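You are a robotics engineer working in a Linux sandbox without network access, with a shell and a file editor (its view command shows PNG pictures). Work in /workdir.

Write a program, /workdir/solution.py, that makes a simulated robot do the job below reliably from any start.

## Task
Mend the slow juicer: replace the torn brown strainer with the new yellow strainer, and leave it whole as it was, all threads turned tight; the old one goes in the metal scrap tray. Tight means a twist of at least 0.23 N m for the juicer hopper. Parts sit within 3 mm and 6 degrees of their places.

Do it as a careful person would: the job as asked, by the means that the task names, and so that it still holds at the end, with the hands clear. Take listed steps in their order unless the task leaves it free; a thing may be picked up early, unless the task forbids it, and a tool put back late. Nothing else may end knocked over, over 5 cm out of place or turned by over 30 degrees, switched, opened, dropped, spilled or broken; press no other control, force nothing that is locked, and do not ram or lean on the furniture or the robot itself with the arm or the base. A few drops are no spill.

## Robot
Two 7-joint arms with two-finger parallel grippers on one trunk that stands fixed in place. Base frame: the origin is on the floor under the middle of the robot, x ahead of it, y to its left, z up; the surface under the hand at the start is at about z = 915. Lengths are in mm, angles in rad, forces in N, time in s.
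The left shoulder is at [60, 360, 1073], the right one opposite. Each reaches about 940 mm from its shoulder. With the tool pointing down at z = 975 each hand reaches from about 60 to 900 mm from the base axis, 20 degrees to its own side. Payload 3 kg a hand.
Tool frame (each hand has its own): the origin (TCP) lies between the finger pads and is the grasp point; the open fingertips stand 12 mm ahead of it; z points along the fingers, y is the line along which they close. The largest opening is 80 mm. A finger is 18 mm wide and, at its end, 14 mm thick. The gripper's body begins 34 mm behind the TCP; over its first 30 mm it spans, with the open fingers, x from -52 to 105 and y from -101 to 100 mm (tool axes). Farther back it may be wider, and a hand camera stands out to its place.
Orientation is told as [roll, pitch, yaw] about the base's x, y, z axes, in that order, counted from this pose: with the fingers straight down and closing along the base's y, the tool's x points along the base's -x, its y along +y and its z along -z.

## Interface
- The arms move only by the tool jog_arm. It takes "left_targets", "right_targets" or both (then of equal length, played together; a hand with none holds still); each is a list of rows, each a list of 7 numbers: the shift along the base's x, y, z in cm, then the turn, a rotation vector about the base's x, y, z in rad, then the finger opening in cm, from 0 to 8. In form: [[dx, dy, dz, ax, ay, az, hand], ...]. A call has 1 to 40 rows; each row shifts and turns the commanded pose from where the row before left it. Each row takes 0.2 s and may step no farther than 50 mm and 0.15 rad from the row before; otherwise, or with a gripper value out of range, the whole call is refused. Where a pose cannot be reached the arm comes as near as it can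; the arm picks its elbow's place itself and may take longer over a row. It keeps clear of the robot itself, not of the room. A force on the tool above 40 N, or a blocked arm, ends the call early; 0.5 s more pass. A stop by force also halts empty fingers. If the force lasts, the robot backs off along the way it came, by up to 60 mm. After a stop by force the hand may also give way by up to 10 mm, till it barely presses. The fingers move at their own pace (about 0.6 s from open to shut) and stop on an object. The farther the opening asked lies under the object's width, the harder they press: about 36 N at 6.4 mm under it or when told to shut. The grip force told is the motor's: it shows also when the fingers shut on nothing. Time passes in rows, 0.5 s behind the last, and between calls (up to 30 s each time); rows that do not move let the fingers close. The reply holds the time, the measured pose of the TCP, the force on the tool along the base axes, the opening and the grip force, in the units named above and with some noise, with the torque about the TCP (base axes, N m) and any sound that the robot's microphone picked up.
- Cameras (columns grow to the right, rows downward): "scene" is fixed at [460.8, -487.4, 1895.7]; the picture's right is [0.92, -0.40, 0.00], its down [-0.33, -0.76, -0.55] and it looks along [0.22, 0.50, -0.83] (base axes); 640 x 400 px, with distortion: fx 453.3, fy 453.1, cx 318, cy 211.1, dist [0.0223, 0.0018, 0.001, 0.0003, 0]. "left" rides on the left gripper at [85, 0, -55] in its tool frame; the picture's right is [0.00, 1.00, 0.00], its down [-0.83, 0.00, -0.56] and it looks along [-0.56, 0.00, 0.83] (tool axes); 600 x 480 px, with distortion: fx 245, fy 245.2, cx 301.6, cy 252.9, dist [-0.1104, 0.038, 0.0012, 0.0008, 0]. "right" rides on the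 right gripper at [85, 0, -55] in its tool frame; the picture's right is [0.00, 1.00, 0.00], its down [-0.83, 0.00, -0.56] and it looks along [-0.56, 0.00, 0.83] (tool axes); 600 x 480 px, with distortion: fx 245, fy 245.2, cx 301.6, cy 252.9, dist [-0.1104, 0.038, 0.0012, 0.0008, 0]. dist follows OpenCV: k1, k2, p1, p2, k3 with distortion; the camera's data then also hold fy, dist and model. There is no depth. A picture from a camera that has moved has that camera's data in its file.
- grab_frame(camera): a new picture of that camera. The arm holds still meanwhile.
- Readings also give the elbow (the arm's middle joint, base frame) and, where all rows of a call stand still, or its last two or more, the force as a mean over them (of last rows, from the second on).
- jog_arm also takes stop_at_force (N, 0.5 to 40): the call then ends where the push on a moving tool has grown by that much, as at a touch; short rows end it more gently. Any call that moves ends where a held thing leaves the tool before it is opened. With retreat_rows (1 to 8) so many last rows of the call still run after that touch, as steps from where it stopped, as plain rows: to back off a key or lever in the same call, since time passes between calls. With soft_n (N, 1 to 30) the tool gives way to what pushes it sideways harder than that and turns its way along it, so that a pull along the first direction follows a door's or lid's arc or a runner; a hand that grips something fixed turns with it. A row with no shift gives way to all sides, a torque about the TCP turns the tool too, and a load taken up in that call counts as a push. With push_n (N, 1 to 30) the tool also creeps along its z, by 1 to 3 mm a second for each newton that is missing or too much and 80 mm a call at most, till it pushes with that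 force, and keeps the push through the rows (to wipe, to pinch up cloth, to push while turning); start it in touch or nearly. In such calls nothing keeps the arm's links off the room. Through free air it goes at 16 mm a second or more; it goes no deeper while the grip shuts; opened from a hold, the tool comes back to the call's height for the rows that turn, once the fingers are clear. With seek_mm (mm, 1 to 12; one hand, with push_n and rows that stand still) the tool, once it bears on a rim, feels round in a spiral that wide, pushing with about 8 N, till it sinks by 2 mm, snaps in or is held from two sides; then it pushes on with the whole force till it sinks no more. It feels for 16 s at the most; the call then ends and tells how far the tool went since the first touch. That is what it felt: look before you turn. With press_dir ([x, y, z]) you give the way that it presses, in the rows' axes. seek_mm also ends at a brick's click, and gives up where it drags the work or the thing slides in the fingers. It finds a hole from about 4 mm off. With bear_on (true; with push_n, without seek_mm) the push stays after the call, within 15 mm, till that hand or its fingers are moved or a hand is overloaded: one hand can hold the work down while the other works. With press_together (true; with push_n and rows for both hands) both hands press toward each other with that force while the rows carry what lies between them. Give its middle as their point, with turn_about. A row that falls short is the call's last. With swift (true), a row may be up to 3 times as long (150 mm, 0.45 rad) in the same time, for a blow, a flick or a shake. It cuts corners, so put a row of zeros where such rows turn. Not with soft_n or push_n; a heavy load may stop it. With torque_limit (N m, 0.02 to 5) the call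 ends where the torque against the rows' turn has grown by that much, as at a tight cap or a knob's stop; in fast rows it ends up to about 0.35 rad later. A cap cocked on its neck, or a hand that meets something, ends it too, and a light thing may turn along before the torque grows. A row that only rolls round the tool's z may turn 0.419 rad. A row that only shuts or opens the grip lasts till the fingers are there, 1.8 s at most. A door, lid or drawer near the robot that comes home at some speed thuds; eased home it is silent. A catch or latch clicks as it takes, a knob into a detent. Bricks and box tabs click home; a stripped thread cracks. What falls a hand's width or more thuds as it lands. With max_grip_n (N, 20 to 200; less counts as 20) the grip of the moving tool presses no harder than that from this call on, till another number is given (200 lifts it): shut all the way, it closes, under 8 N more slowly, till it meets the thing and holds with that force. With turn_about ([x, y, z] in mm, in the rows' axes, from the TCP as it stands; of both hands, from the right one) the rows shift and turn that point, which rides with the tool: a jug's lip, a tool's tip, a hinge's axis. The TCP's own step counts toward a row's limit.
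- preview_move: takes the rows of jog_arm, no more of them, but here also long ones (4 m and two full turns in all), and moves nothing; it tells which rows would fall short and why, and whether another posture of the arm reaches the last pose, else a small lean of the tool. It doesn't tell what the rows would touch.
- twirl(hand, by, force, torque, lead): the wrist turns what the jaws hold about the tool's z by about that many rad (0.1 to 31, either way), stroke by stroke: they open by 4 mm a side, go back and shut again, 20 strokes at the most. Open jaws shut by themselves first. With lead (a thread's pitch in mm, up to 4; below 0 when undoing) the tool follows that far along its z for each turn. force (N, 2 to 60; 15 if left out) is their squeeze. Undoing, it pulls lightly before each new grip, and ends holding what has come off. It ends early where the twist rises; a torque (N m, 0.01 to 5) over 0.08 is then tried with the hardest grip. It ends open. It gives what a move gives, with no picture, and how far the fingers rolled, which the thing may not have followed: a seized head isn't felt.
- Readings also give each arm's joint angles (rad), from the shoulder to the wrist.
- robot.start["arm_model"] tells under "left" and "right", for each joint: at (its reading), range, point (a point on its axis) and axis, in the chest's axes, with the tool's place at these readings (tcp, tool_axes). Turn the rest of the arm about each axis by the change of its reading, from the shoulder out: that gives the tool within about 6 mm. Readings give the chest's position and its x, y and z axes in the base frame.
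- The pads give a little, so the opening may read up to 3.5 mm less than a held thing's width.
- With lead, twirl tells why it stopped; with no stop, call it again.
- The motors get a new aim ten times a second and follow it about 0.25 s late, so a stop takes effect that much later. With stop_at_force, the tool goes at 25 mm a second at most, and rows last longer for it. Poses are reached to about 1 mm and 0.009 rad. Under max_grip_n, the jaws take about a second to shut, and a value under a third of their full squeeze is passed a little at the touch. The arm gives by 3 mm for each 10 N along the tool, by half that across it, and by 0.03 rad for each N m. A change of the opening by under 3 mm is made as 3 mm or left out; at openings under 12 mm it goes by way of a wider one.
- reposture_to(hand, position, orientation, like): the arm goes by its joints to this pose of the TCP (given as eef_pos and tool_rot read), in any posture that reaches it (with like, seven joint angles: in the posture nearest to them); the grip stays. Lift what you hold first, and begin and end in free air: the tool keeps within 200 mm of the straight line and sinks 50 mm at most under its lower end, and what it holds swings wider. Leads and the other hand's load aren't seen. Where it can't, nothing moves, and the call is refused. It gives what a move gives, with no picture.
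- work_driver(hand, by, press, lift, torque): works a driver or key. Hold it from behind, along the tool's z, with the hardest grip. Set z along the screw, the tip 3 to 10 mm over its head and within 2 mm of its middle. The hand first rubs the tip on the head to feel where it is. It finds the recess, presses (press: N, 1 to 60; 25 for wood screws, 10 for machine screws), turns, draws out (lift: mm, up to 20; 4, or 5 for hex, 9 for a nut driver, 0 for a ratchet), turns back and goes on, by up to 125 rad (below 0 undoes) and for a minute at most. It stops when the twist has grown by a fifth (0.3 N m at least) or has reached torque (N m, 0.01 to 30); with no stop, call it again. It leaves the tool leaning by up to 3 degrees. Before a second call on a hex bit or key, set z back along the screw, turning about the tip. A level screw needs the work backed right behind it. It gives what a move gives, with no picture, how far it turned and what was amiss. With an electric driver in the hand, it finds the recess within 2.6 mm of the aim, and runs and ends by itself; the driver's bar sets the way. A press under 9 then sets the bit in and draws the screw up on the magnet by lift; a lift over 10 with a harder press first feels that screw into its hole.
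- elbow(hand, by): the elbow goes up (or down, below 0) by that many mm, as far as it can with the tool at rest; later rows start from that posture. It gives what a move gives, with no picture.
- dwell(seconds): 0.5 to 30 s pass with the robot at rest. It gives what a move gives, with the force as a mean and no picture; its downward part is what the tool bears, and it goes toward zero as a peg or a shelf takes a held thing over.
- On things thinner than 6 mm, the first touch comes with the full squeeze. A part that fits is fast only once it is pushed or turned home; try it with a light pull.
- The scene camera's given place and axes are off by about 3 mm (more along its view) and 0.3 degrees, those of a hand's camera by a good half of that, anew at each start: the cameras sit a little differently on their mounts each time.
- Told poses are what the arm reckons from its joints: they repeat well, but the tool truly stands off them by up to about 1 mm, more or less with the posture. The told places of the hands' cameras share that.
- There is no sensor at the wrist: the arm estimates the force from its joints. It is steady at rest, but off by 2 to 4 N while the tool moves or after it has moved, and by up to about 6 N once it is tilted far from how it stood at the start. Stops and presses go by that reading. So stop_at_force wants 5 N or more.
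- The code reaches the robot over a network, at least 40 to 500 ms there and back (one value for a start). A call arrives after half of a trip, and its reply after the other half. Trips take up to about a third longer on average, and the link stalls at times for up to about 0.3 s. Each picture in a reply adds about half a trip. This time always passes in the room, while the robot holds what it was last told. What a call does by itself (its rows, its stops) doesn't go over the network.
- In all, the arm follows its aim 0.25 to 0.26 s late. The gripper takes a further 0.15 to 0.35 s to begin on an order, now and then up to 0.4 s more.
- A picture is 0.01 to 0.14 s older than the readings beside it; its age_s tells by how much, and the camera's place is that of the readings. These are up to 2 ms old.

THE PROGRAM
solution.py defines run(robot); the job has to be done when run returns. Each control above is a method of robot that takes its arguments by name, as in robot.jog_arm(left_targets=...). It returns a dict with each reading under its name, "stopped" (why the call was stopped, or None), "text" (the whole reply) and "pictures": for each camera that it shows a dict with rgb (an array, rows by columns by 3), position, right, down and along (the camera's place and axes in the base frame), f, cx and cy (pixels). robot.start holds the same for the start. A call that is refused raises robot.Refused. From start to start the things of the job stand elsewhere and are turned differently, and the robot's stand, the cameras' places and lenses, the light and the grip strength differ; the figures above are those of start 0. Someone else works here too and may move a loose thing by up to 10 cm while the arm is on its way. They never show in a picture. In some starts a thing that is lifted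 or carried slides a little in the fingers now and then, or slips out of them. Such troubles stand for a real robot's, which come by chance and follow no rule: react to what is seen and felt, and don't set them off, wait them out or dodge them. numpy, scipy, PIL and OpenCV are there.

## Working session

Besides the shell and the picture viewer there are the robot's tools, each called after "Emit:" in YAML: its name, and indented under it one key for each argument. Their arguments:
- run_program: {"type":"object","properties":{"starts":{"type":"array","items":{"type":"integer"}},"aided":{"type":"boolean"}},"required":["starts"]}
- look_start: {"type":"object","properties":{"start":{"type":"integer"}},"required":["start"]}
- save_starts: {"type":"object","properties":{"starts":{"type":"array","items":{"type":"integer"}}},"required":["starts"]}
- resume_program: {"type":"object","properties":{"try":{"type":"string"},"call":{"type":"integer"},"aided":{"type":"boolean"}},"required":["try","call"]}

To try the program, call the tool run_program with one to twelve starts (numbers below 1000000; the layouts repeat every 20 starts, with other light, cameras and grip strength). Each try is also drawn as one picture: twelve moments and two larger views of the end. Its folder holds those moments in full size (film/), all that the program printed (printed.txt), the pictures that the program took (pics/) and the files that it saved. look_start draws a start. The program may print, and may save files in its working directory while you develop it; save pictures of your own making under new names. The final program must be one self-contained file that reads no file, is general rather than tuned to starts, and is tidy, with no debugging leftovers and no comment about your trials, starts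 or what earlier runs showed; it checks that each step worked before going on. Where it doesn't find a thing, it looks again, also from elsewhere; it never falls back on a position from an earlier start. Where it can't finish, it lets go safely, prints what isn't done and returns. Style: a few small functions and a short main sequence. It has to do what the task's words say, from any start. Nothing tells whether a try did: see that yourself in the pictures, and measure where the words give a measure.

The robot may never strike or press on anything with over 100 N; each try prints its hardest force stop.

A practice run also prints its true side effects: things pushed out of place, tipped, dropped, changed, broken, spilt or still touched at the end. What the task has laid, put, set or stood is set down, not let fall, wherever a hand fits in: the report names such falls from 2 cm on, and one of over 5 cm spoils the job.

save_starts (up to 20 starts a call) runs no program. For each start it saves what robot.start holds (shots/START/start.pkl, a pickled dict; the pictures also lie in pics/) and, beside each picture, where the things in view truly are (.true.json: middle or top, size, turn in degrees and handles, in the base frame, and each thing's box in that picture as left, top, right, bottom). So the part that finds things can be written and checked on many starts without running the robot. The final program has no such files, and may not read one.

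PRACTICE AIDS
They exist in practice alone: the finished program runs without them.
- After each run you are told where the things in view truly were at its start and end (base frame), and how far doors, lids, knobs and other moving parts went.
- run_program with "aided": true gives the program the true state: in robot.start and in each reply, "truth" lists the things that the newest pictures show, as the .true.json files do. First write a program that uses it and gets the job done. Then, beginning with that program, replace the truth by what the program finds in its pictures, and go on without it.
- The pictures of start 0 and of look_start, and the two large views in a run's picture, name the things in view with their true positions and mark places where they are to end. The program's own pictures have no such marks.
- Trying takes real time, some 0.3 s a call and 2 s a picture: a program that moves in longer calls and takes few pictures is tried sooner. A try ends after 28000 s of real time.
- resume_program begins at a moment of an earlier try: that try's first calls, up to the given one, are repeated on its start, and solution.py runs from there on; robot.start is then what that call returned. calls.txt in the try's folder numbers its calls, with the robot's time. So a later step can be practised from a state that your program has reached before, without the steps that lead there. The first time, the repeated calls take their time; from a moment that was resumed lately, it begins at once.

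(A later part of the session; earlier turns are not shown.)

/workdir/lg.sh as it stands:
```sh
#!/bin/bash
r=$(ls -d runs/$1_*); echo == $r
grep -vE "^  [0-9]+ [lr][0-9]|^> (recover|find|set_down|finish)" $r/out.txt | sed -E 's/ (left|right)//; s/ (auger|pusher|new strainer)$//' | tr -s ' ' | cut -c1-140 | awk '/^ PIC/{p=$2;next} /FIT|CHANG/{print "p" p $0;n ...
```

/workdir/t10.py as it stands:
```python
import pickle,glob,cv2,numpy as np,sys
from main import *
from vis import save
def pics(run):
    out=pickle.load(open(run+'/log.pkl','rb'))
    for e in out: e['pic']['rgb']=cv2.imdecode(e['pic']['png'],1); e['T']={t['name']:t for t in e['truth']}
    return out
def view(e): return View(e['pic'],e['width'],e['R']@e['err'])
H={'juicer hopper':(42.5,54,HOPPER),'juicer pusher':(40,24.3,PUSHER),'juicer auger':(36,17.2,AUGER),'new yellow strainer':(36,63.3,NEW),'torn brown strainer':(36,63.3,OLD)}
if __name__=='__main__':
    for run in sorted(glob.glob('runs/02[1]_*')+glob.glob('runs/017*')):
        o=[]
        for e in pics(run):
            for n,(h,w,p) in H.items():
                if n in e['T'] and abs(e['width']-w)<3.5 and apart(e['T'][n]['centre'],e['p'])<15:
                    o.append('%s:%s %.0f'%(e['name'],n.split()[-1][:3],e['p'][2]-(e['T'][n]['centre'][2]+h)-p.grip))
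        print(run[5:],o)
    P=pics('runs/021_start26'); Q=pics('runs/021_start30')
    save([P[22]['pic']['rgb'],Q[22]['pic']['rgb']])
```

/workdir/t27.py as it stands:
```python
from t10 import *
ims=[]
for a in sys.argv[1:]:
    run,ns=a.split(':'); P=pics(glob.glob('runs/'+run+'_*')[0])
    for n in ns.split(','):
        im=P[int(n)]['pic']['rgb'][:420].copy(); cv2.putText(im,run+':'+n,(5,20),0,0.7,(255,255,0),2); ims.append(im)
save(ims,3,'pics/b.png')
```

Emit:
resume_program:
  try: "026_start8"
  call: 131
  aided: true

```text
start 8: the program ran to its end; ended at 815 s after 227 calls; force stops 0; side effects: none; picture: runs/064_start8/film.png
truly, at the start (base frame, mm): slow juicer middle [575.0, 50.0, 1017.0], turned -74.0 degrees; new yellow strainer middle [570.0, 297.0, 960.0], turned 123.0 degrees; juicer pusher middle [574.0, 51.0, 1180.0], turned -74.0 degrees; juicer hopper middle [574.0, 51.0, 1152.0], turned -74.0 degrees; torn brown strainer middle [574.0, 51.0, 1082.0], turned -74.0 degrees; scrap tray top [552.0, -236.0, 919.0], turned -80.0 degrees
truly, at the end (base frame, mm): slow juicer middle [574.0, 50.0, 1017.0], turned -74.0 degrees; new yellow strainer middle [604.0, 317.0, 964.0], turned 166.0 degrees; juicer auger middle [788.0, 255.0, 951.0], turned -51.0 degrees; juicer pusher middle [750.0, 499.0, 955.0], turned -31.0 degrees; juicer hopper middle [839.0, 387.0, 957.0], turned -41.0 degrees; torn brown strainer middle [550.0, -237.0, 955.0], turned -100.0 degrees; scrap tray top [552.0, -236.0, 919.0], turned -80.0 degrees; metal scrap tray middle [552.0, -236.0, 929.0], turned -80.0 degrees; small white board middle [634.0, 304.0, 919.0], turned -82.0 degrees
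truly, parts that move: hand coffee mill crank turns from 0 (shut) to 360 (open) degrees: 0 at the start, 0 to 0 on the way, 0 at the end; salad spinner lid turns from 0 (shut) to 100 (open) degrees: -0 at the start, -0 to -0 on the way, -0 at the end; salad spinner basket turns from 0 (shut) to 90 (open) degrees: 0 at the start, 0 to 0 on the way, 0 at the end; hand coffee mill grounds drawer slides from 0 (shut) to 75 (open) mm: 0 at the start, 0 to 0 on the way, 0 at the end; salad spinner crank turns from 0 (shut) to 360 (open) degrees: -0 at the start, -0 to -0 on the way, -0 at the end
setback: something is in the left hand's way
setback: the hand has no room at the new strainer
setback: the hand has no room at the new strainer
setback: the hand has no room at the new strainer
setback: the hand has no room at the new strainer
setback: the hand has no room at the new strainer
setback: the hand has no room at the new strainer
setback: the hand has no room at the new strainer
setback: the hand has no room at the new strainer
setback: the hand has no room at the new strainer
setback: the hand has no room at the new strainer
setback: the hand has no room at the new strainer
FAILED ('026_start8', 254.6) the hand has no room at the new strainer
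```

Emit:
resume_program:
  try: "027_start11"
  call: 159
  aided: true

```text
start 11: the program ran to its end; ended at 550 s after 132 calls; force stops 0; side effects: none; picture: runs/065_start11/film.png
truly, at the start (base frame, mm): slow juicer middle [558.0, 74.0, 1017.0], turned -89.0 degrees; new yellow strainer middle [552.0, 347.0, 960.0], turned 43.0 degrees; juicer pusher middle [558.0, 75.0, 1180.0], turned -89.0 degrees; juicer hopper middle [558.0, 75.0, 1152.0], turned -89.0 degrees; torn brown strainer middle [558.0, 75.0, 1082.0], turned -89.0 degrees; scrap tray top [593.0, -181.0, 919.0], turned -100.0 degrees; metal scrap tray middle [593.0, -181.0, 929.0], turned -100.0 degrees; small white board middle [568.0, 295.0, 919.0], turned -77.0 degrees
truly, at the end (base frame, mm): slow juicer middle [558.0, 74.0, 1017.0], turned -89.0 degrees; new yellow strainer middle [557.0, 76.0, 1082.0], turned 13.0 degrees; juicer auger middle [792.0, 241.0, 951.0], turned 117.0 degrees; juicer pusher middle [750.0, 517.0, 955.0], turned -47.0 degrees; juicer hopper middle [798.0, 381.0, 957.0], turned -57.0 degrees; torn brown strainer middle [592.0, -183.0, 955.0], turned -112.0 degrees; scrap tray top [593.0, -181.0, 919.0], turned -100.0 degrees; small white board middle [568.0, 295.0, 919.0], turned -77.0 degrees; metal scrap tray middle [593.0, -181.0, 929.0], turned -100.0 degrees
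truly, parts that move: hand coffee mill crank turns from 0 (shut) to 360 (open) degrees: 0 at the start, 0 to 0 on the way, 0 at the end; salad spinner lid turns from 0 (shut) to 100 (open) degrees: -0 at the start, -0 to -0 on the way, -0 at the end; hand coffee mill grounds drawer slides from 0 (shut) to 75 (open) mm: 0 at the start, 0 to 0 on the way, 0 at the end; salad spinner basket turns from 0 (shut) to 90 (open) degrees: 0 at the start, 0 to 0 on the way, 0 at the end; salad spinner crank turns from 0 (shut) to 360 (open) degrees: -0 at the start, -0 to -0 on the way, -0 at the end
setback: the auger slipped out of the fingers
setback: the auger slipped out of the fingers
RECOVERED ('027_start11', 281.5)
```

Emit:
resume_program:
  try: "027_start14"
  call: 89
  aided: true

```text
start 14: the program ran to its end; ended at 311 s after 49 calls; force stops 0; side effects: none; picture: runs/066_start14/film.png
truly, at the start (base frame, mm): slow juicer middle [601.0, 96.0, 1017.0], turned -82.0 degrees; new yellow strainer middle [587.0, 399.0, 960.0], turned 153.0 degrees; juicer pusher middle [601.0, 97.0, 1180.0], turned -82.0 degrees; juicer hopper middle [601.0, 97.0, 1152.0], turned -82.0 degrees; torn brown strainer middle [601.0, 97.0, 1082.0], turned -82.0 degrees; scrap tray top [566.0, -234.0, 919.0], turned -62.0 degrees
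truly, at the end (base frame, mm): slow juicer middle [601.0, 96.0, 1017.0], turned -82.0 degrees; new yellow strainer middle [591.0, 409.0, 960.0], turned 151.0 degrees; juicer auger middle [788.0, 257.0, 951.0], turned 152.0 degrees; juicer pusher middle [776.0, 531.0, 955.0], turned -43.0 degrees; juicer hopper middle [822.0, 394.0, 957.0], turned -54.0 degrees; torn brown strainer middle [601.0, 97.0, 1082.0], turned -82.0 degrees; scrap tray top [566.0, -234.0, 919.0], turned -62.0 degrees; metal scrap tray middle [566.0, -234.0, 929.0], turned -62.0 degrees; small white board middle [633.0, 365.0, 919.0], turned -90.0 degrees
truly, parts that move: hand coffee mill crank turns from 0 (shut) to 360 (open) degrees: 0 at the start, 0 to 0 on the way, 0 at the end; salad spinner lid turns from 0 (shut) to 100 (open) degrees: -0 at the start, -0 to -0 on the way, -0 at the end; hand coffee mill grounds drawer slides from 0 (shut) to 75 (open) mm: 0 at the start, 0 to 0 on the way, 0 at the end; salad spinner basket turns from 0 (shut) to 90 (open) degrees: 0 at the start, 0 to 0 on the way, 0 at the end; salad spinner crank turns from 0 (shut) to 360 (open) degrees: -0 at the start, -0 to -0 on the way, -0 at the end
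RECOVERED ('027_start14', 193.8)
```

Emit:
resume_program:
  try: "027_start15"
  call: 215
  aided: true

```text
start 15: the program ran to its end; ended at 540 s after 60 calls; force stops 0; side effects: none; picture: runs/067_start15/film.png
truly, at the start (base frame, mm): slow juicer middle [596.0, 59.0, 1017.0], turned -68.0 degrees; new yellow strainer middle [571.0, 365.0, 960.0], turned 73.0 degrees; juicer pusher middle [596.0, 60.0, 1180.0], turned -68.0 degrees; juicer hopper middle [596.0, 60.0, 1152.0], turned -68.0 degrees; torn brown strainer middle [596.0, 60.0, 1082.0], turned -68.0 degrees; scrap tray top [562.0, -226.0, 919.0], turned -111.0 degrees
truly, at the end (base frame, mm): slow juicer middle [596.0, 58.0, 1017.0], turned -77.0 degrees; new yellow strainer middle [596.0, 58.0, 1082.0], turned 34.0 degrees; juicer pusher middle [778.0, 534.0, 955.0], turned -122.0 degrees; juicer hopper middle [596.0, 59.0, 1152.0], turned -76.0 degrees; torn brown strainer middle [561.0, -224.0, 955.0], turned -91.0 degrees; scrap tray top [562.0, -226.0, 919.0], turned -111.0 degrees; metal scrap tray middle [562.0, -226.0, 929.0], turned -111.0 degrees; small white board middle [605.0, 318.0, 919.0], turned -62.0 degrees
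truly, parts that move: hand coffee mill crank turns from 0 (shut) to 360 (open) degrees: 0 at the start, 0 to 0 on the way, 0 at the end; salad spinner lid turns from 0 (shut) to 100 (open) degrees: -0 at the start, -0 to -0 on the way, -0 at the end; hand coffee mill grounds drawer slides from 0 (shut) to 75 (open) mm: 0 at the start, 0 to 0 on the way, 0 at the end; salad spinner basket turns from 0 (shut) to 90 (open) degrees: 0 at the start, 0 to 0 on the way, 0 at the end; salad spinner crank turns from 0 (shut) to 360 (open) degrees: -0 at the start, -0 to -0 on the way, -0 at the end
RECOVERED ('027_start15', 407.5)
```

Emit:
resume_program:
  try: "027_start2"
  call: 32
  aided: true

```text
start 2: the program ran to its end; ended at 91 s after 18 calls; force stops 0; side effects: none; picture: runs/068_start2/film.png
truly, at the start (base frame, mm): slow juicer middle [523.0, 131.0, 1017.0], turned -95.0 degrees; new yellow strainer middle [553.0, 457.0, 958.0], turned -150.0 degrees; juicer pusher middle [523.0, 132.0, 1180.0], turned -95.0 degrees; juicer hopper middle [523.0, 132.0, 1152.0], turned -95.0 degrees; torn brown strainer middle [523.0, 132.0, 1082.0], turned -95.0 degrees; scrap tray top [516.0, -132.0, 919.0], turned -113.0 degrees; metal scrap tray middle [516.0, -132.0, 929.0], turned -113.0 degrees
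truly, at the end (base frame, mm): slow juicer middle [523.0, 131.0, 1017.0], turned -95.0 degrees; new yellow strainer middle [553.0, 457.0, 958.0], turned -150.0 degrees; juicer auger middle [523.0, 131.0, 1092.0], turned -95.0 degrees; juicer pusher middle [838.0, -234.0, 941.0], turned -132.0 degrees; juicer hopper middle [523.0, 132.0, 1152.0], turned -95.0 degrees; torn brown strainer middle [523.0, 132.0, 1082.0], turned -95.0 degrees; scrap tray top [516.0, -132.0, 919.0], turned -113.0 degrees; small white board middle [573.0, 361.0, 919.0], turned -106.0 degrees; metal scrap tray middle [516.0, -132.0, 929.0], turned -113.0 degrees
truly, parts that move: salad spinner lid turns from 0 (shut) to 100 (open) degrees: -0 at the start, -0 to -0 on the way, -0 at the end; hand coffee mill crank turns from 0 (shut) to 360 (open) degrees: 0 at the start, 0 to 0 on the way, 0 at the end
setback: the pusher was not found
FAILED ('027_start2', 57.0) the pusher was not found
```

Emit:
resume_program:
  try: "027_start9"
  call: 163
  aided: true

```text
start 9: the program ran to its end; ended at 668 s after 160 calls; force stops 0; side effects: none; picture: runs/069_start9/film.png
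truly, at the start (base frame, mm): slow juicer middle [636.0, 50.0, 1017.0], turned -94.0 degrees; new yellow strainer middle [533.0, 268.0, 957.0], turned 161.0 degrees; juicer pusher middle [636.0, 51.0, 1180.0], turned -94.0 degrees; juicer hopper middle [636.0, 51.0, 1152.0], turned -94.0 degrees; torn brown strainer middle [636.0, 51.0, 1082.0], turned -94.0 degrees; scrap tray top [595.0, -249.0, 919.0], turned -98.0 degrees
truly, at the end (base frame, mm): slow juicer middle [636.0, 50.0, 1017.0], turned -94.0 degrees; new yellow strainer middle [636.0, 51.0, 1082.0], turned 148.0 degrees; juicer auger middle [792.0, 246.0, 951.0], turned 34.0 degrees; juicer pusher middle [749.0, 520.0, 955.0], turned -51.0 degrees; juicer hopper middle [798.0, 386.0, 957.0], turned -64.0 degrees; torn brown strainer middle [585.0, -247.0, 955.0], turned -117.0 degrees; scrap tray top [595.0, -249.0, 919.0], turned -98.0 degrees; metal scrap tray middle [595.0, -249.0, 929.0], turned -98.0 degrees; small white board middle [613.0, 320.0, 919.0], turned -75.0 degrees
truly, parts that move: hand coffee mill crank turns from 0 (shut) to 360 (open) degrees: 0 at the start, 0 to 0 on the way, 0 at the end; salad spinner lid turns from 0 (shut) to 100 (open) degrees: -0 at the start, -0 to -0 on the way, -0 at the end; hand coffee mill grounds drawer slides from 0 (shut) to 75 (open) mm: 0 at the start, 0 to 0 on the way, 0 at the end; salad spinner basket turns from 0 (shut) to 90 (open) degrees: 0 at the start, 0 to 0 on the way, 0 at the end; salad spinner crank turns from 0 (shut) to 360 (open) degrees: -0 at the start, -0 to -0 on the way, -0 at the end
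setback: something is in the left hand's way
RECOVERED ('027_start9', 312.9)
```

Emit:
resume_program:
  try: "028_start18"
  call: 33
  aided: true

```text
start 18: the program ran to its end; ended at 110 s after 24 calls; force stops 0; side effects: juicer is still touched; picture: runs/070_start18/film.png
truly, at the start (base frame, mm): slow juicer middle [545.0, 109.0, 1017.0], turned -98.0 degrees; new yellow strainer middle [563.0, 317.0, 960.0], turned 59.0 degrees; juicer pusher middle [545.0, 110.0, 1180.0], turned -98.0 degrees; juicer hopper middle [545.0, 110.0, 1152.0], turned -98.0 degrees; torn brown strainer middle [545.0, 110.0, 1082.0], turned -98.0 degrees; scrap tray top [499.0, -181.0, 919.0], turned -87.0 degrees; metal scrap tray middle [499.0, -181.0, 929.0], turned -87.0 degrees; small white board middle [524.0, 351.0, 919.0], turned -66.0 degrees
truly, at the end (base frame, mm): slow juicer middle [542.0, 111.0, 1017.0], turned -93.0 degrees; new yellow strainer middle [561.0, 318.0, 960.0], turned 58.0 degrees; juicer auger middle [542.0, 111.0, 1092.0], turned -93.0 degrees; juicer pusher middle [633.0, 177.0, 941.0], turned -179.0 degrees; juicer hopper middle [542.0, 112.0, 1152.0], turned -93.0 degrees; torn brown strainer middle [542.0, 112.0, 1082.0], turned -93.0 degrees; scrap tray top [499.0, -181.0, 919.0], turned -87.0 degrees; small white board middle [524.0, 351.0, 919.0], turned -66.0 degrees; leaflet middle [991.0, 69.0, 1048.0], turned -90.0 degrees; metal scrap tray middle [499.0, -181.0, 929.0], turned -87.0 degrees; salad spinner crank middle [1030.0, 325.0, 983.0], turned to -0.0 degrees (shut 0.0, open 360.0); bamboo tea board middle [529.0, 36.0, 564.0], turned -90.0 degrees; orange t-shirt middle [523.0, 619.0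, 947.0], its own corners (two of the hem, then the upper outer ends) [[444.0, 615.0, 916.0], [516.0, 623.0, 916.0], [572.0, 521.0, 916.0], [468.0, 696.0, 916.0]], the middle of its top edge [607.0, 596.0, 920.0], 20% lying open
truly, parts that move: salad spinner lid turns from 0 (shut) to 100 (open) degrees: -0 at the start, -0 to -0 on the way, -0 at the end; salad spinner crank turns from 0 (shut) to 360 (open) degrees: -0 at the start, -0 to -0 on the way, -0 at the end; salad spinner basket turns from 0 (shut) to 90 (open) degrees: 0 at the start, 0 to 0 on the way, 0 at the end
setback: the fingers met something on their way to the pusher
, in f
    try: r=g(self,*a,**k)
           ~^^^^^^^^^^^^^
  File "solution.py", line 892, in recover
    arm.fingers(part.loose if part.shape is BASKET else max(part.loose, arm.opening, arm.width / 10 + 1))
    ~~~~~~~~~~~^^^^^^^^^^^^^^^^^^^^^^^^^^^^^^^^^^^^^^^^^^^^^^^^^^^^^^^^^^^^^^^^^^^^^^^^^^^^^^^^^^^^^^^^^^
  File "solution.py", line 391, in fingers
    if self.jog(rows):
       ~~~~~~~~^^^^^^
  File "solution.py", line 1013, in _j
    return _jog(self,rows,**o)
  File "solution.py", line 347, in jog
    reply = self.robot.jog_arm(**{f"{self.side}_targets": targets}, **options)
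  File "solution.py", line 940, in f
    r=getattr(s._r,n)(**kw); _N[0]+=1
           ~~~~~~~~~~~~^^
Refused: 8.17 is not a number from 0 to 8
```

Emit:
resume_program:
  try: "028_start19"
  call: 162
  aided: true

```text
start 19: the program ran to its end; ended at 675 s after 191 calls; force stops 0; side effects: none; picture: runs/071_start19/film.png
truly, at the start (base frame, mm): slow juicer middle [590.0, 38.0, 1017.0], turned -74.0 degrees; new yellow strainer middle [580.0, 401.0, 957.0], turned 53.0 degrees; juicer pusher middle [590.0, 39.0, 1180.0], turned -74.0 degrees; juicer hopper middle [590.0, 39.0, 1152.0], turned -74.0 degrees; torn brown strainer middle [590.0, 39.0, 1082.0], turned -74.0 degrees; scrap tray top [560.0, -244.0, 919.0], turned -92.0 degrees; small white board middle [593.0, 303.0, 919.0], turned -104.0 degrees
truly, at the end (base frame, mm): slow juicer middle [590.0, 39.0, 1017.0], turned -73.0 degrees; new yellow strainer middle [590.0, 40.0, 1082.0], turned 16.0 degrees; juicer auger middle [867.0, 265.0, 937.0], turned 101.0 degrees; juicer pusher middle [745.0, 494.0, 955.0], turned -32.0 degrees; juicer hopper middle [798.0, 359.0, 957.0], turned -43.0 degrees; torn brown strainer middle [558.0, -244.0, 955.0], turned -98.0 degrees; scrap tray top [560.0, -244.0, 919.0], turned -92.0 degrees; salad spinner crank middle [1080.0, 275.0, 983.0], turned to -0.0 degrees (shut 0.0, open 360.0); salad spinner middle [1080.0, 422.0, 985.0], turned -90.0 degrees; salad spinner lid middle [1078.0, 430.0, 1063.0], turned to -0.0 degrees (shut 0.0, open 100.0); salad spinner basket middle [1080.0, 430.0, 978.0], turned to 0.0 degrees (shut 0.0, open 90.0); leaflet middle [1038.0, 5.0, 1048.0], turned -90.0 degrees; small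 white board middle [593.0, 303.0, 919.0], turned -104.0 degrees; metal scrap tray middle [560.0, -244.0, 929.0], turned -92.0 degrees; orange t-shirt middle [573.0, 569.0, 947.0], its own corners (two of the hem, then the upper outer ends) [[494.0, 565.0, 916.0], [566.0, 573.0, 916.0], [622.0, 471.0, 916.0], [518.0, 646.0, 916.0]], the middle of its top edge [657.0, 546.0, 920.0], 20% lying open
truly, parts that move: hand coffee mill crank turns from 0 (shut) to 360 (open) degrees: 0 at the start, 0 to 0 on the way, 0 at the end; salad spinner lid turns from 0 (shut) to 100 (open) degrees: -0 at the start, -0 to -0 on the way, -0 at the end; salad spinner basket turns from 0 (shut) to 90 (open) degrees: 0 at the start, 0 to 0 on the way, 0 at the end; hand coffee mill grounds drawer slides from 0 (shut) to 75 (open) mm: 0 at the start, 0 to 0 on the way, 0 at the end; salad spinner crank turns from 0 (shut) to 360 (open) degrees: -0 at the start, -0 to -0 on the way, -0 at the end; nutcracker lever turns from 0 (shut) to 85 (open) degrees: 85 at the start, 85 to 85 on the way, 85 at the end
setback: something is in the left hand's way
setback: the fingers met something on their way to the auger
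setback: the auger is not where it was expected
setback: something is in the left hand's way
, in f
    try: r=g(self,*a,**k)
           ~^^^^^^^^^^^^^
  File "solution.py", line 892, in recover
    arm.fingers(part.loose if part.shape is BASKET else max(part.loose, arm.opening, arm.width / 10 + 1))
    ~~~~~~~~~~~^^^^^^^^^^^^^^^^^^^^^^^^^^^^^^^^^^^^^^^^^^^^^^^^^^^^^^^^^^^^^^^^^^^^^^^^^^^^^^^^^^^^^^^^^^
  File "solution.py", line 391, in fingers
    if self.jog(rows):
       ~~~~~~~~^^^^^^
  File "solution.py", line 1013, in _j
    return _jog(self,rows,**o)
  File "solution.py", line 347, in jog
    reply = self.robot.jog_arm(**{f"{self.side}_targets": targets}, **options)
  File "solution.py", line 940, in f
    r=getattr(s._r,n)(**kw); _N[0]+=1
           ~~~~~~~~~~~~^^
Refused: 8.17 is not a number from 0 to 8
```

```bash
cd /workdir; ./lg.sh 064 8; ./lg.sh 068 10; ./lg.sh 070 10; ./lg.sh 071 40; ./lg.sh 065 30; ./lg.sh 069 30
```

```text
== runs/064_start8
('026_start8', 254.6)
p0 CHANGES [[516.0, 184.0], [516.0, 318.0], [602.0, 301.0]]
p4 FIT BASKET 0.29 0.23 0.20 0.64 [622.1 286.5 967.7] [ 26.1 -47.1] err [ 1.7 -0.9 -8.6] - 0.39 0.46
> pick_fallen
> grasp new strainer [634.4 264.3 976.8] [622.6 285.7 968. ]
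SETBACK grasp something is in the hand's way
p5 CHANGES [[514.0, 185.0], [516.0, 318.0], [603.0, 301.0], [816.0, 750.0]]
p9 FIT BASKET 0.14 0.11 0.23 0.66 [621.1 288.3 966.5] [ 26.3 -47.6] err [ 0.6 1.3 -8.9] - 0.40 0.44
== runs/068_start2
('027_start2', 57.0)
p0 CHANGES []
p4 NOFIT PLUG 0.23 0.25 0.00 -0.01 [577.2 304.2 944.7] [14.2 55.4] err [-270.7 499.5 1.5] - 0.20 0.24
SETBACK find the pusher was not found
END
== runs/070_start18
('028_start18', 56.7)
p0 CHANGES [[623.0, 197.0]]
p4 FIT PLUG 0.36 0.22 0.60 -0.00 [633.3 137.8 944.8] [ 1.8 -57. ] err [-0.9 1.6 0. ] 0.26 0.25 0.48
> pick_fallen
> grasp pusher [644.9 197.5 981.1] [631.8 185.5 945.3]
SETBACK grasp the fingers met something on their way to the
Traceback (most recent call last):
 File "solution.py", line 877, in transfer
 self.pick_fallen(arm, part)
 ~~~~~~~~~~~~~~~~^^^^^^^^^^^
== runs/071_start19
('028_start19', 282.9)
p0 CHANGES [[522.0, 173.0], [575.0, 413.0], [719.0, 93.0], [711.0, 528.0]]
p4 FIT SCREW 0.39 0.38 0.49 0.32 [728.9 46.7 949. ] [ 2. -56.1] err [-1.3 -0. -0.1] - 0.37 0.44
> pick_fallen
> grasp auger [740.5 105.5 980.4] [727.2 93.7 944.5]
> lay_out
p5 CHANGES [[519.0, 175.0], [574.0, 413.0], [711.0, 528.0], [850.0, 557.0]]
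p9 FIT SCREW 0.57 0.57 0.62 0.49 [806.8 573.1 950.8] [-44.9 32.8] err [-1. -1.5 0.1] - 0.15 0.60
> pick_fallen
> grasp auger [796.5 580.7 967.5] [811.5 569.7 949.4]
SETBACK grasp something is in the hand's way
p10 CHANGES [[520.0, 174.0], [573.0, 413.0], [711.0, 528.0], [851.0, 557.0]]
p14 FIT SCREW 0.57 0.57 0.63 0.48 [806.9 573.2 950.4] [-45.1 32.6] err [-0.7 -1.2 -0.1] - 0.21 0.60
> pick_fallen
> grasp auger [811.7 569.8 975. ] [811.7 569.8 949. ]
SETBACK grasp the fingers met something on their way to the
p15 CHANGES [[521.0, 174.0], [575.0, 413.0], [711.0, 528.0], [851.0, 557.0]]
p19 FIT SCREW 0.57 0.56 0.62 0.48 [806.6 573.3 950.7] [-44.9 32.8] err [-1.3 -1.3 -0.1] - 0.20 0.59
> pick_fallen
> grasp auger [834.6 552.8 982.2] [844.1 545.8 944. ]
> lay_out
p20 CHANGES [[516.0, 174.0], [573.0, 413.0], [711.0, 528.0], [795.0, 149.0], [801.0, 750.0]]
p24 FIT SCREW 0.34 0.33 0.47 0.48 [811.1 185.6 949.6] [11.9 54.9] err [-2.4 -0.9 0.5] - 0.33 0.47
> pick_fallen
> grasp auger [813.8 198.1 966.6] [809.9 179.8 948.4]
> stand_up
> pick
p25 NOFIT SCREW 0.27 [814.1 221.2 987. ] [ 0. -0.] err [-39.9 22.2 9. ]
SETBACK pick the auger is not where it was expected
p26 CHANGES [[519.0, 174.0], [573.0, 413.0], [707.0, 526.0], [799.0, 750.0], [841.0, 206.0]]
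p30 FIT SCREW 0.59 0.59 0.61 0.51 [884.1 184.4 949.4] [ 50.8 -23.8] err [-1.9 0.4 0.1] - 0.37 0.60
> pick_fallen
> grasp auger [871.8 190.2 973. ] [878.7 186.9 948.1]
> lay_out
p31 CHANGES [[520.0, 174.0], [574.0, 413.0], [707.0, 526.0], [795.0, 750.0], [872.0, 257.0]]
p35 FIT SCREW 0.43 0.43 0.22 0.38 [829.9 261.3 949.2] [-56.6 -1.9] err [-1.5 -2.5 6.7] - 0.37 0.43
> pick_fallen
> grasp auger [865.6 250.2 982.9] [877.3 262.9 946.8]
SETBACK grasp something is in the hand's way
Traceback (most recent call last):
== runs/065_start11
('027_start11', 281.5)
p0 CHANGES [[549.0, 351.0], [529.0, -149.0], [596.0, 173.0], [777.0, 139.0], [857.0, 25.0], [809.0, 749.0], [846.0, 720.0], [861.0, -135.0], [
p4 FIT SCREW 0.47 0.47 0.41 0.49 [824.6 149.1 949.3] [53.5 16.8] err [-1. -0.4 -0.2] - 0.39 0.48
> pick_fallen
> grasp auger [788. 150.2 980.4] [779.8 135.1 944.3]
> lay_out
SETBACK lay_out the auger slipped out of the fingers
p5 CHANGES [[553.0, 342.0], [531.0, -147.0], [708.0, 85.0]]
p9 FIT SCREW 0.44 0.29 0.33 0.51 [649.7 55. 948.6] [-53.6 -16.7] err [-0.6 0.5 -0.6] - 0.31 0.47
> pick_fallen
> grasp auger [705.9 72.5 982.3] [694.7 69. 944.1]
> lay_out
SETBACK lay_out the auger slipped out of the fingers
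p10 CHANGES [[549.0, 351.0], [531.0, -148.0], [573.0, 247.0], [563.0, 443.0], [598.0, 175.0], [857.0, -9.0], [835.0, 721.0], [844.0, 159.0]]
p14 FIT SCREW 0.50 0.51 0.62 0.37 [862. 117.5 949.7] [ 14. -54.] err [-0.8 -0.6 -1.5] - 0.37 0.56
> pick_fallen
> grasp auger [847.3 174.2 982. ] [850.2 162.8 943.8]
> lay_out
p15 CHANGES [[550.0, 351.0], [531.0, -150.0], [755.0, 222.0], [814.0, 746.0], [832.0, 33.0], [862.0, -31.0], [850.0, 706.0], [879.0, 27.0], [91
p19 FIT SCREW 0.64 0.67 0.65 0.59 [721.9 235.7 950.1] [-52.4 19.7] err [-0.2 0.3 -0.6] - 0.30 0.66
> pick_fallen
> grasp auger [709.9 240.2 967. ] [727.4 233.6 948.8]
> stand_up
> pick
p20 FIT SCREW 0.60 [788.8 241.8 987. ] [-0. 0.] err [-1.2 -0.2 0. ]
> grasp auger [ 788.8 241.8 1009. ] [788.8 241.8 981. ]
END
== runs/069_start9
('027_start9', 312.9)
p0 CHANGES [[526.0, 246.0], [861.0, 190.0]]
p4 FIT SCREW 0.49 0.48 0.45 0.53 [902.4 204.5 950. ] [50.5 24.5] err [-0.3 2.1 0.8] - 0.34 0.51
> pick_fallen
> grasp auger [854.7 196.2 983. ] [860.1 183.9 945.4]
> lay_out
p5 CHANGES [[525.0, 245.0], [782.0, 247.0]]
p9 FIT SCREW 0.37 0.36 0.52 0.48 [794.5 283. 950. ] [ 8.5 55.4] err [0.1 2.2 0.5] - 0.35 0.50
> pick_fallen
> grasp auger [787.3 236.6 985.1] [787.3 236.6 945.1]
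> lay_out
p10 CHANGES [[525.0, 245.0], [813.0, 217.0]]
p14 FIT SCREW 0.45 0.43 0.59 0.31 [811. 254.5 950.6] [-10.9 54.6] err [0.9 1.2 0.1] - 0.28 0.52
> pick_fallen
> grasp auger [808.5 267.1 967.3] [812.2 248.8 949.2]
SETBACK grasp something is in the hand's way
p15 CHANGES [[524.0, 244.0], [813.0, 217.0]]
p19 FIT SCREW 0.45 0.44 0.60 0.33 [810.8 254.8 951. ] [-11. 54.5] err [0.7 1.5 0.4] - 0.27 0.52
> pick_fallen
> grasp auger [812. 249.1 975.5] [812. 249.1 949.5]
> lay_out
p20 CHANGES [[525.0, 245.0], [849.0, 222.0]]
p24 FIT SCREW 0.64 0.65 0.57 0.63 [809.9 220.5 950.7] [-55.8 2. ] err [1. 2.2 0.7] - 0.39 0.65
> pick_fallen
> grasp auger [797.1 220.9 967.5] [815.8 220.2 949.4]
> stand_up
> pick
p25 FIT SCREW 0.58 [793.6 246.8 987. ] [-0. 0.] err [-1.4 1.8 0. ]
> grasp auger [ 793.6 246.8 1009. ] [793.6 246.8 981. ]
END
```

```bash
cd /workdir && python t27.py 064:0,2 070:0,2 071:0,2
```

```text
(no output)
```

View /workdir/pics/b.png

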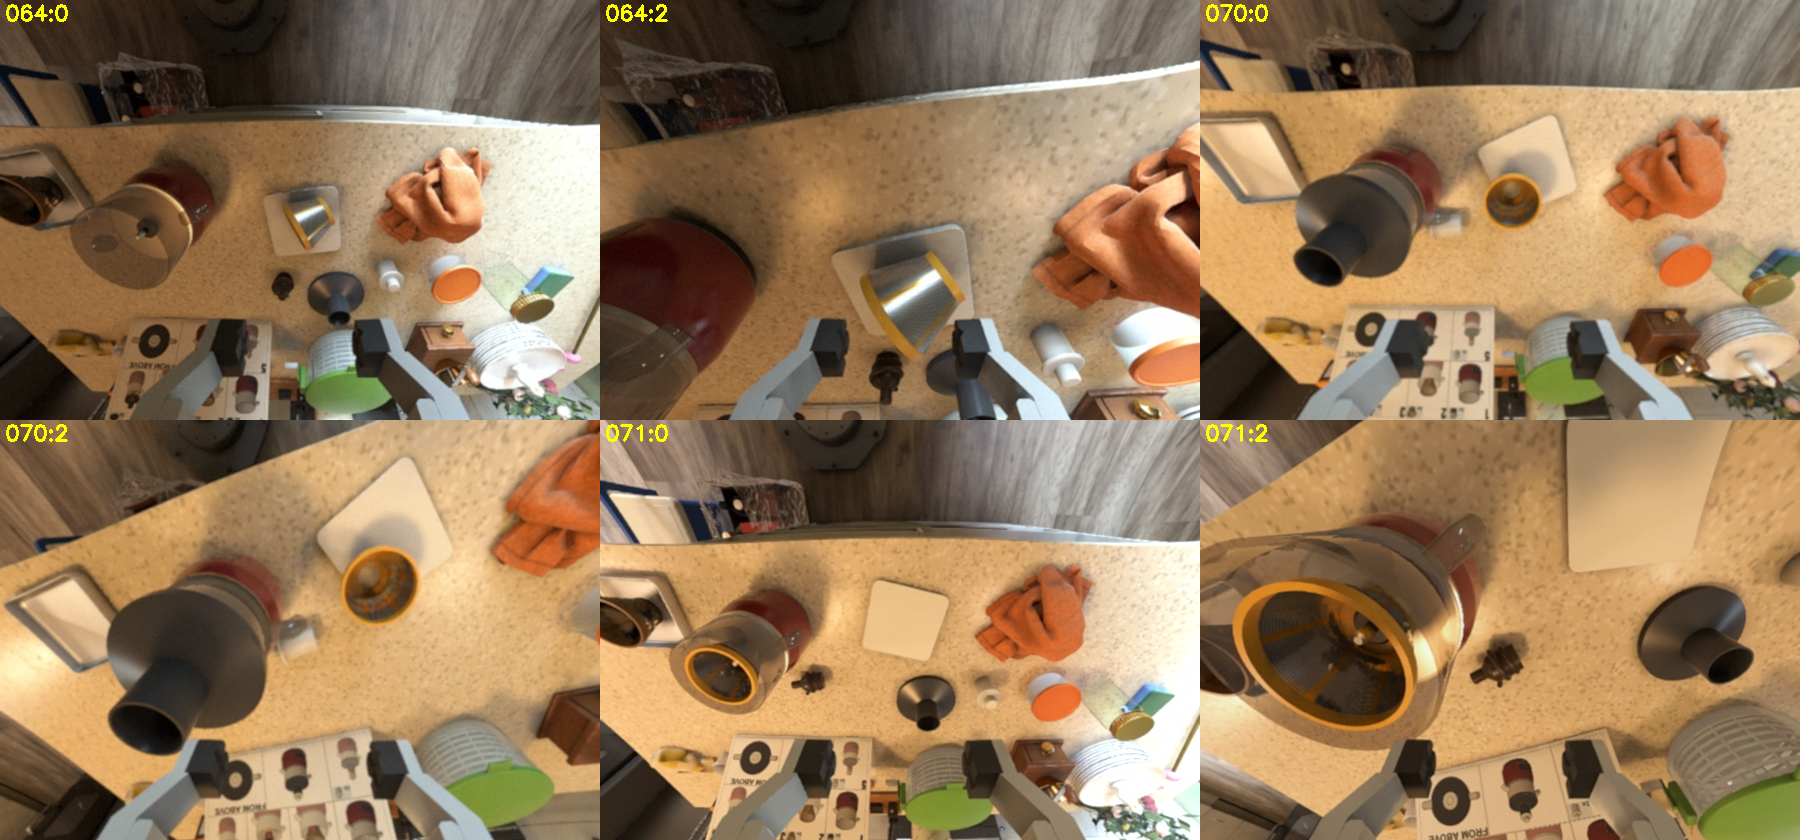

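```bash
cd /workdir && sh() { grep -B$3 -m$4 "$2" runs/$1_*/out.txt | grep -E "^  [0-9]+ [lr]|SETBACK" | sed -E 's/ t=[0-9.]+//; s/Tz=[-0-9.]+ //' | cut -c1-135; }; sh 071 "something is in" 4 1; sh 069 "something is in" 4 1; sh 064 "something is in" 4 1; sh 071 "fingers met" 4 1; sh 070 "fingers met" 4 1;  sh 065 "slipped" 6 2; grep -A8 -m1 "> stand_up" runs/071_*/out.txt | sed -E 's/ t=[0-9.]+//; s/Tz=[-0-9.]+ //' | cut -c1-135; grep -B3 -m1 "> stand_up" runs/071_*/out.txt | cut -c1-135
```

```text
  47 l21 p=[797.1, 580.8, 1052.1] r=[0.003, 0.798, 2.515] F=[1.3, -1.0, 1.5] w=44.5  
  48 l5 p=[797.4, 581.2, 980.0] r=[-0.011, 0.784, 2.506] F=[1.8, -1.8, 6.1] w=44.5 STOP in row 5 (left hand): the force on the tool cha
  49 l2 p=[796.9, 580.4, 1008.4] r=[-0.004, 0.803, 2.503] F=[0.7, 0.9, 2.6] w=44.5  
SETBACK grasp something is in the left hand's way
  76 l19 p=[807.4, 266.3, 1051.2] r=[0.003, 0.798, 1.768] F=[1.0, 0.9, 0.1] w=45.2  
  77 l5 p=[808.8, 266.2, 979.9] r=[-0.008, 0.78, 1.76] F=[-1.2, -0.1, 1.1] w=45.2 STOP in row 5 (left hand): the force on the tool chan
  78 l2 p=[807.9, 267.0, 1008.7] r=[0.005, 0.796, 1.77] F=[-0.7, 0.3, -2.9] w=45.2  
SETBACK grasp something is in the left hand's way
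  19 l12 p=[634.0, 265.1, 1095.1] r=[-0.004, 0.798, -1.068] F=[0.8, 1.2, 0.5] w=45.2  
  20 l6 p=[637.4, 262.5, 999.4] r=[0.018, 0.781, -1.05] F=[1.2, 2.1, -0.7] w=45.2 STOP in row 6 (left hand): the arm was blocked (forea
  21 l2 p=[638.0, 263.3, 1028.7] r=[0.016, 0.779, -1.051] F=[1.6, 1.6, -1.1] w=45.2  ['the left forearm leant on something, up to 10 N'
SETBACK grasp something is in the left hand's way
  70 l4 p=[812.0, 569.2, 975.1] r=[-0.002, -0.002, 2.518] F=[1.2, 0.6, 1.3] w=44.5  
  71 l1 p=[812.2, 569.1, 975.1] r=[0.005, 0.0, 2.519] F=[0.1, -0.1, 1.1] w=44.5  
  72 l1 p=[811.2, 569.8, 975.0] r=[0.007, 0.0, 2.519] F=[0.6, 0.6, 1.8] w=44.5  
  73 l7 p=[810.9, 570.1, 958.3] r=[0.021, -0.002, 2.517] F=[2.3, 2.6, 3.2] w=44.5 STOP in row 7 (left hand): the force on the tool chan
SETBACK grasp the fingers met something on their way to the auger
  20 l13 p=[646.2, 198.5, 983.2] r=[0.388, 0.288, 1.676] F=[5.4, 0.1, 5.2] w=72.4  
  21 l1 p=[645.2, 199.4, 981.2] r=[0.363, 0.286, 1.677] F=[6.1, 3.9, 5.3] w=72.4  
  22 l1 p=[645.3, 197.9, 981.0] r=[0.361, 0.29, 1.67] F=[6.1, 4.2, 3.9] w=72.4  
  23 l11 p=[635.2, 188.4, 956.1] r=[0.339, 0.286, 1.674] F=[4.1, -0.3, 1.7] w=71.7 STOP in row 10 (left hand): the force on the tool ch
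SETBACK grasp the fingers met something on their way to the pusher
  21 l1 p=[788.0, 149.9, 980.9] r=[-0.356, 0.279, 0.133] F=[-0.5, 0.4, -0.4] w=71.8  
  22 l11 p=[780.3, 136.1, 944.4] r=[-0.354, 0.278, 0.133] F=[-0.3, 0.6, -1.4] w=71.8  
  23 l2 p=[780.1, 136.1, 944.3] r=[-0.354, 0.278, 0.133] F=[-0.9, 0.1, -2.0] w=51.7  
  24 l5 p=[779.7, 136.0, 964.7] r=[-0.354, 0.278, 0.133] F=[-0.9, -0.2, -6.2] w=51.7  
  25 l10 p=[780.4, 136.0, 1076.6] r=[-0.384, 0.218, 0.125] F=[-0.6, -1.0, -3.6] w=0.0 STOP in row 7 (left hand): the held thing left th
SETBACK lay_out the auger slipped out of the fingers
  48 l11 p=[694.5, 69.1, 944.2] r=[-0.002, -0.304, -2.839] F=[0.9, 1.8, 1.3] w=72.6  
  49 l2 p=[694.5, 69.1, 944.3] r=[-0.002, -0.304, -2.838] F=[0.8, 1.9, 1.1] w=52.8  
  50 l5 p=[694.2, 69.2, 963.5] r=[-0.002, -0.304, -2.839] F=[0.7, 0.1, -3.6] w=52.8  
  51 l13 p=[694.3, 68.6, 1211.6] r=[0.128, -0.155, -2.869] F=[0.9, 0.3, -3.3] w=52.8  
  52 l15 p=[735.4, 155.3, 1183.9] r=[0.08, -0.077, 3.053] F=[1.5, 0.7, -2.8] w=0.0 STOP in row 9 (left hand): the held thing left the t
SETBACK lay_out the auger slipped out of the fingers
> stand_up left
> set_down left [786. 218. 915.]
  130 l8 p=[809.4, 180.0, 1117.4] r=[-0.143, 0.794, 1.251] F=[2.1, 1.0, -2.0] w=17.1  
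  131 l16 p=[785.9, 218.1, 1114.4] r=[-0.004, -0.572, -0.197] F=[1.5, 0.5, -2.0] w=17.1  
  132 l5 p=[786.4, 218.0, 1016.9] r=[0.0, -0.573, -0.19] F=[0.8, -0.9, -1.0] w=17.1  
  133 l17 p=[788.1, 221.3, 1002.6] r=[-0.004, -0.582, -0.181] F=[1.9, 0.6, 0.2] w=17.1 STOP in row 9 (left hand): the arm was blocked; 
  134 l2 p=[788.0, 221.6, 1002.6] r=[-0.006, -0.582, -0.18] F=[2.0, 0.6, 1.3] w=45.1  ['the left forearm leant on something, up to 8 N'
  135 l3 p=[787.7, 220.8, 1046.8] r=[-0.006, -0.582, -0.181] F=[0.5, 0.6, 0.7] w=45.1  ['the left forearm leant on something, up to 5 N
> pick left auger
  127 l7 t=556.6 p=[810.0, 179.6, 948.3] r=[-0.002, 0.801, 1.351] F=[1.9, -0.4, -1.2] Tz=0.01 w=44.8  
  128 l2 t=558.1 p=[809.9, 179.8, 948.5] r=[-0.002, 0.801, 1.353] F=[2.0, -0.5, -0.9] Tz=0.03 w=17.1  
  129 l5 t=559.8 p=[810.0, 179.6, 968.3] r=[-0.002, 0.799, 1.352] F=[1.4, 0.1, -2.0] Tz=0.0 w=17.1  
> stand_up left
```

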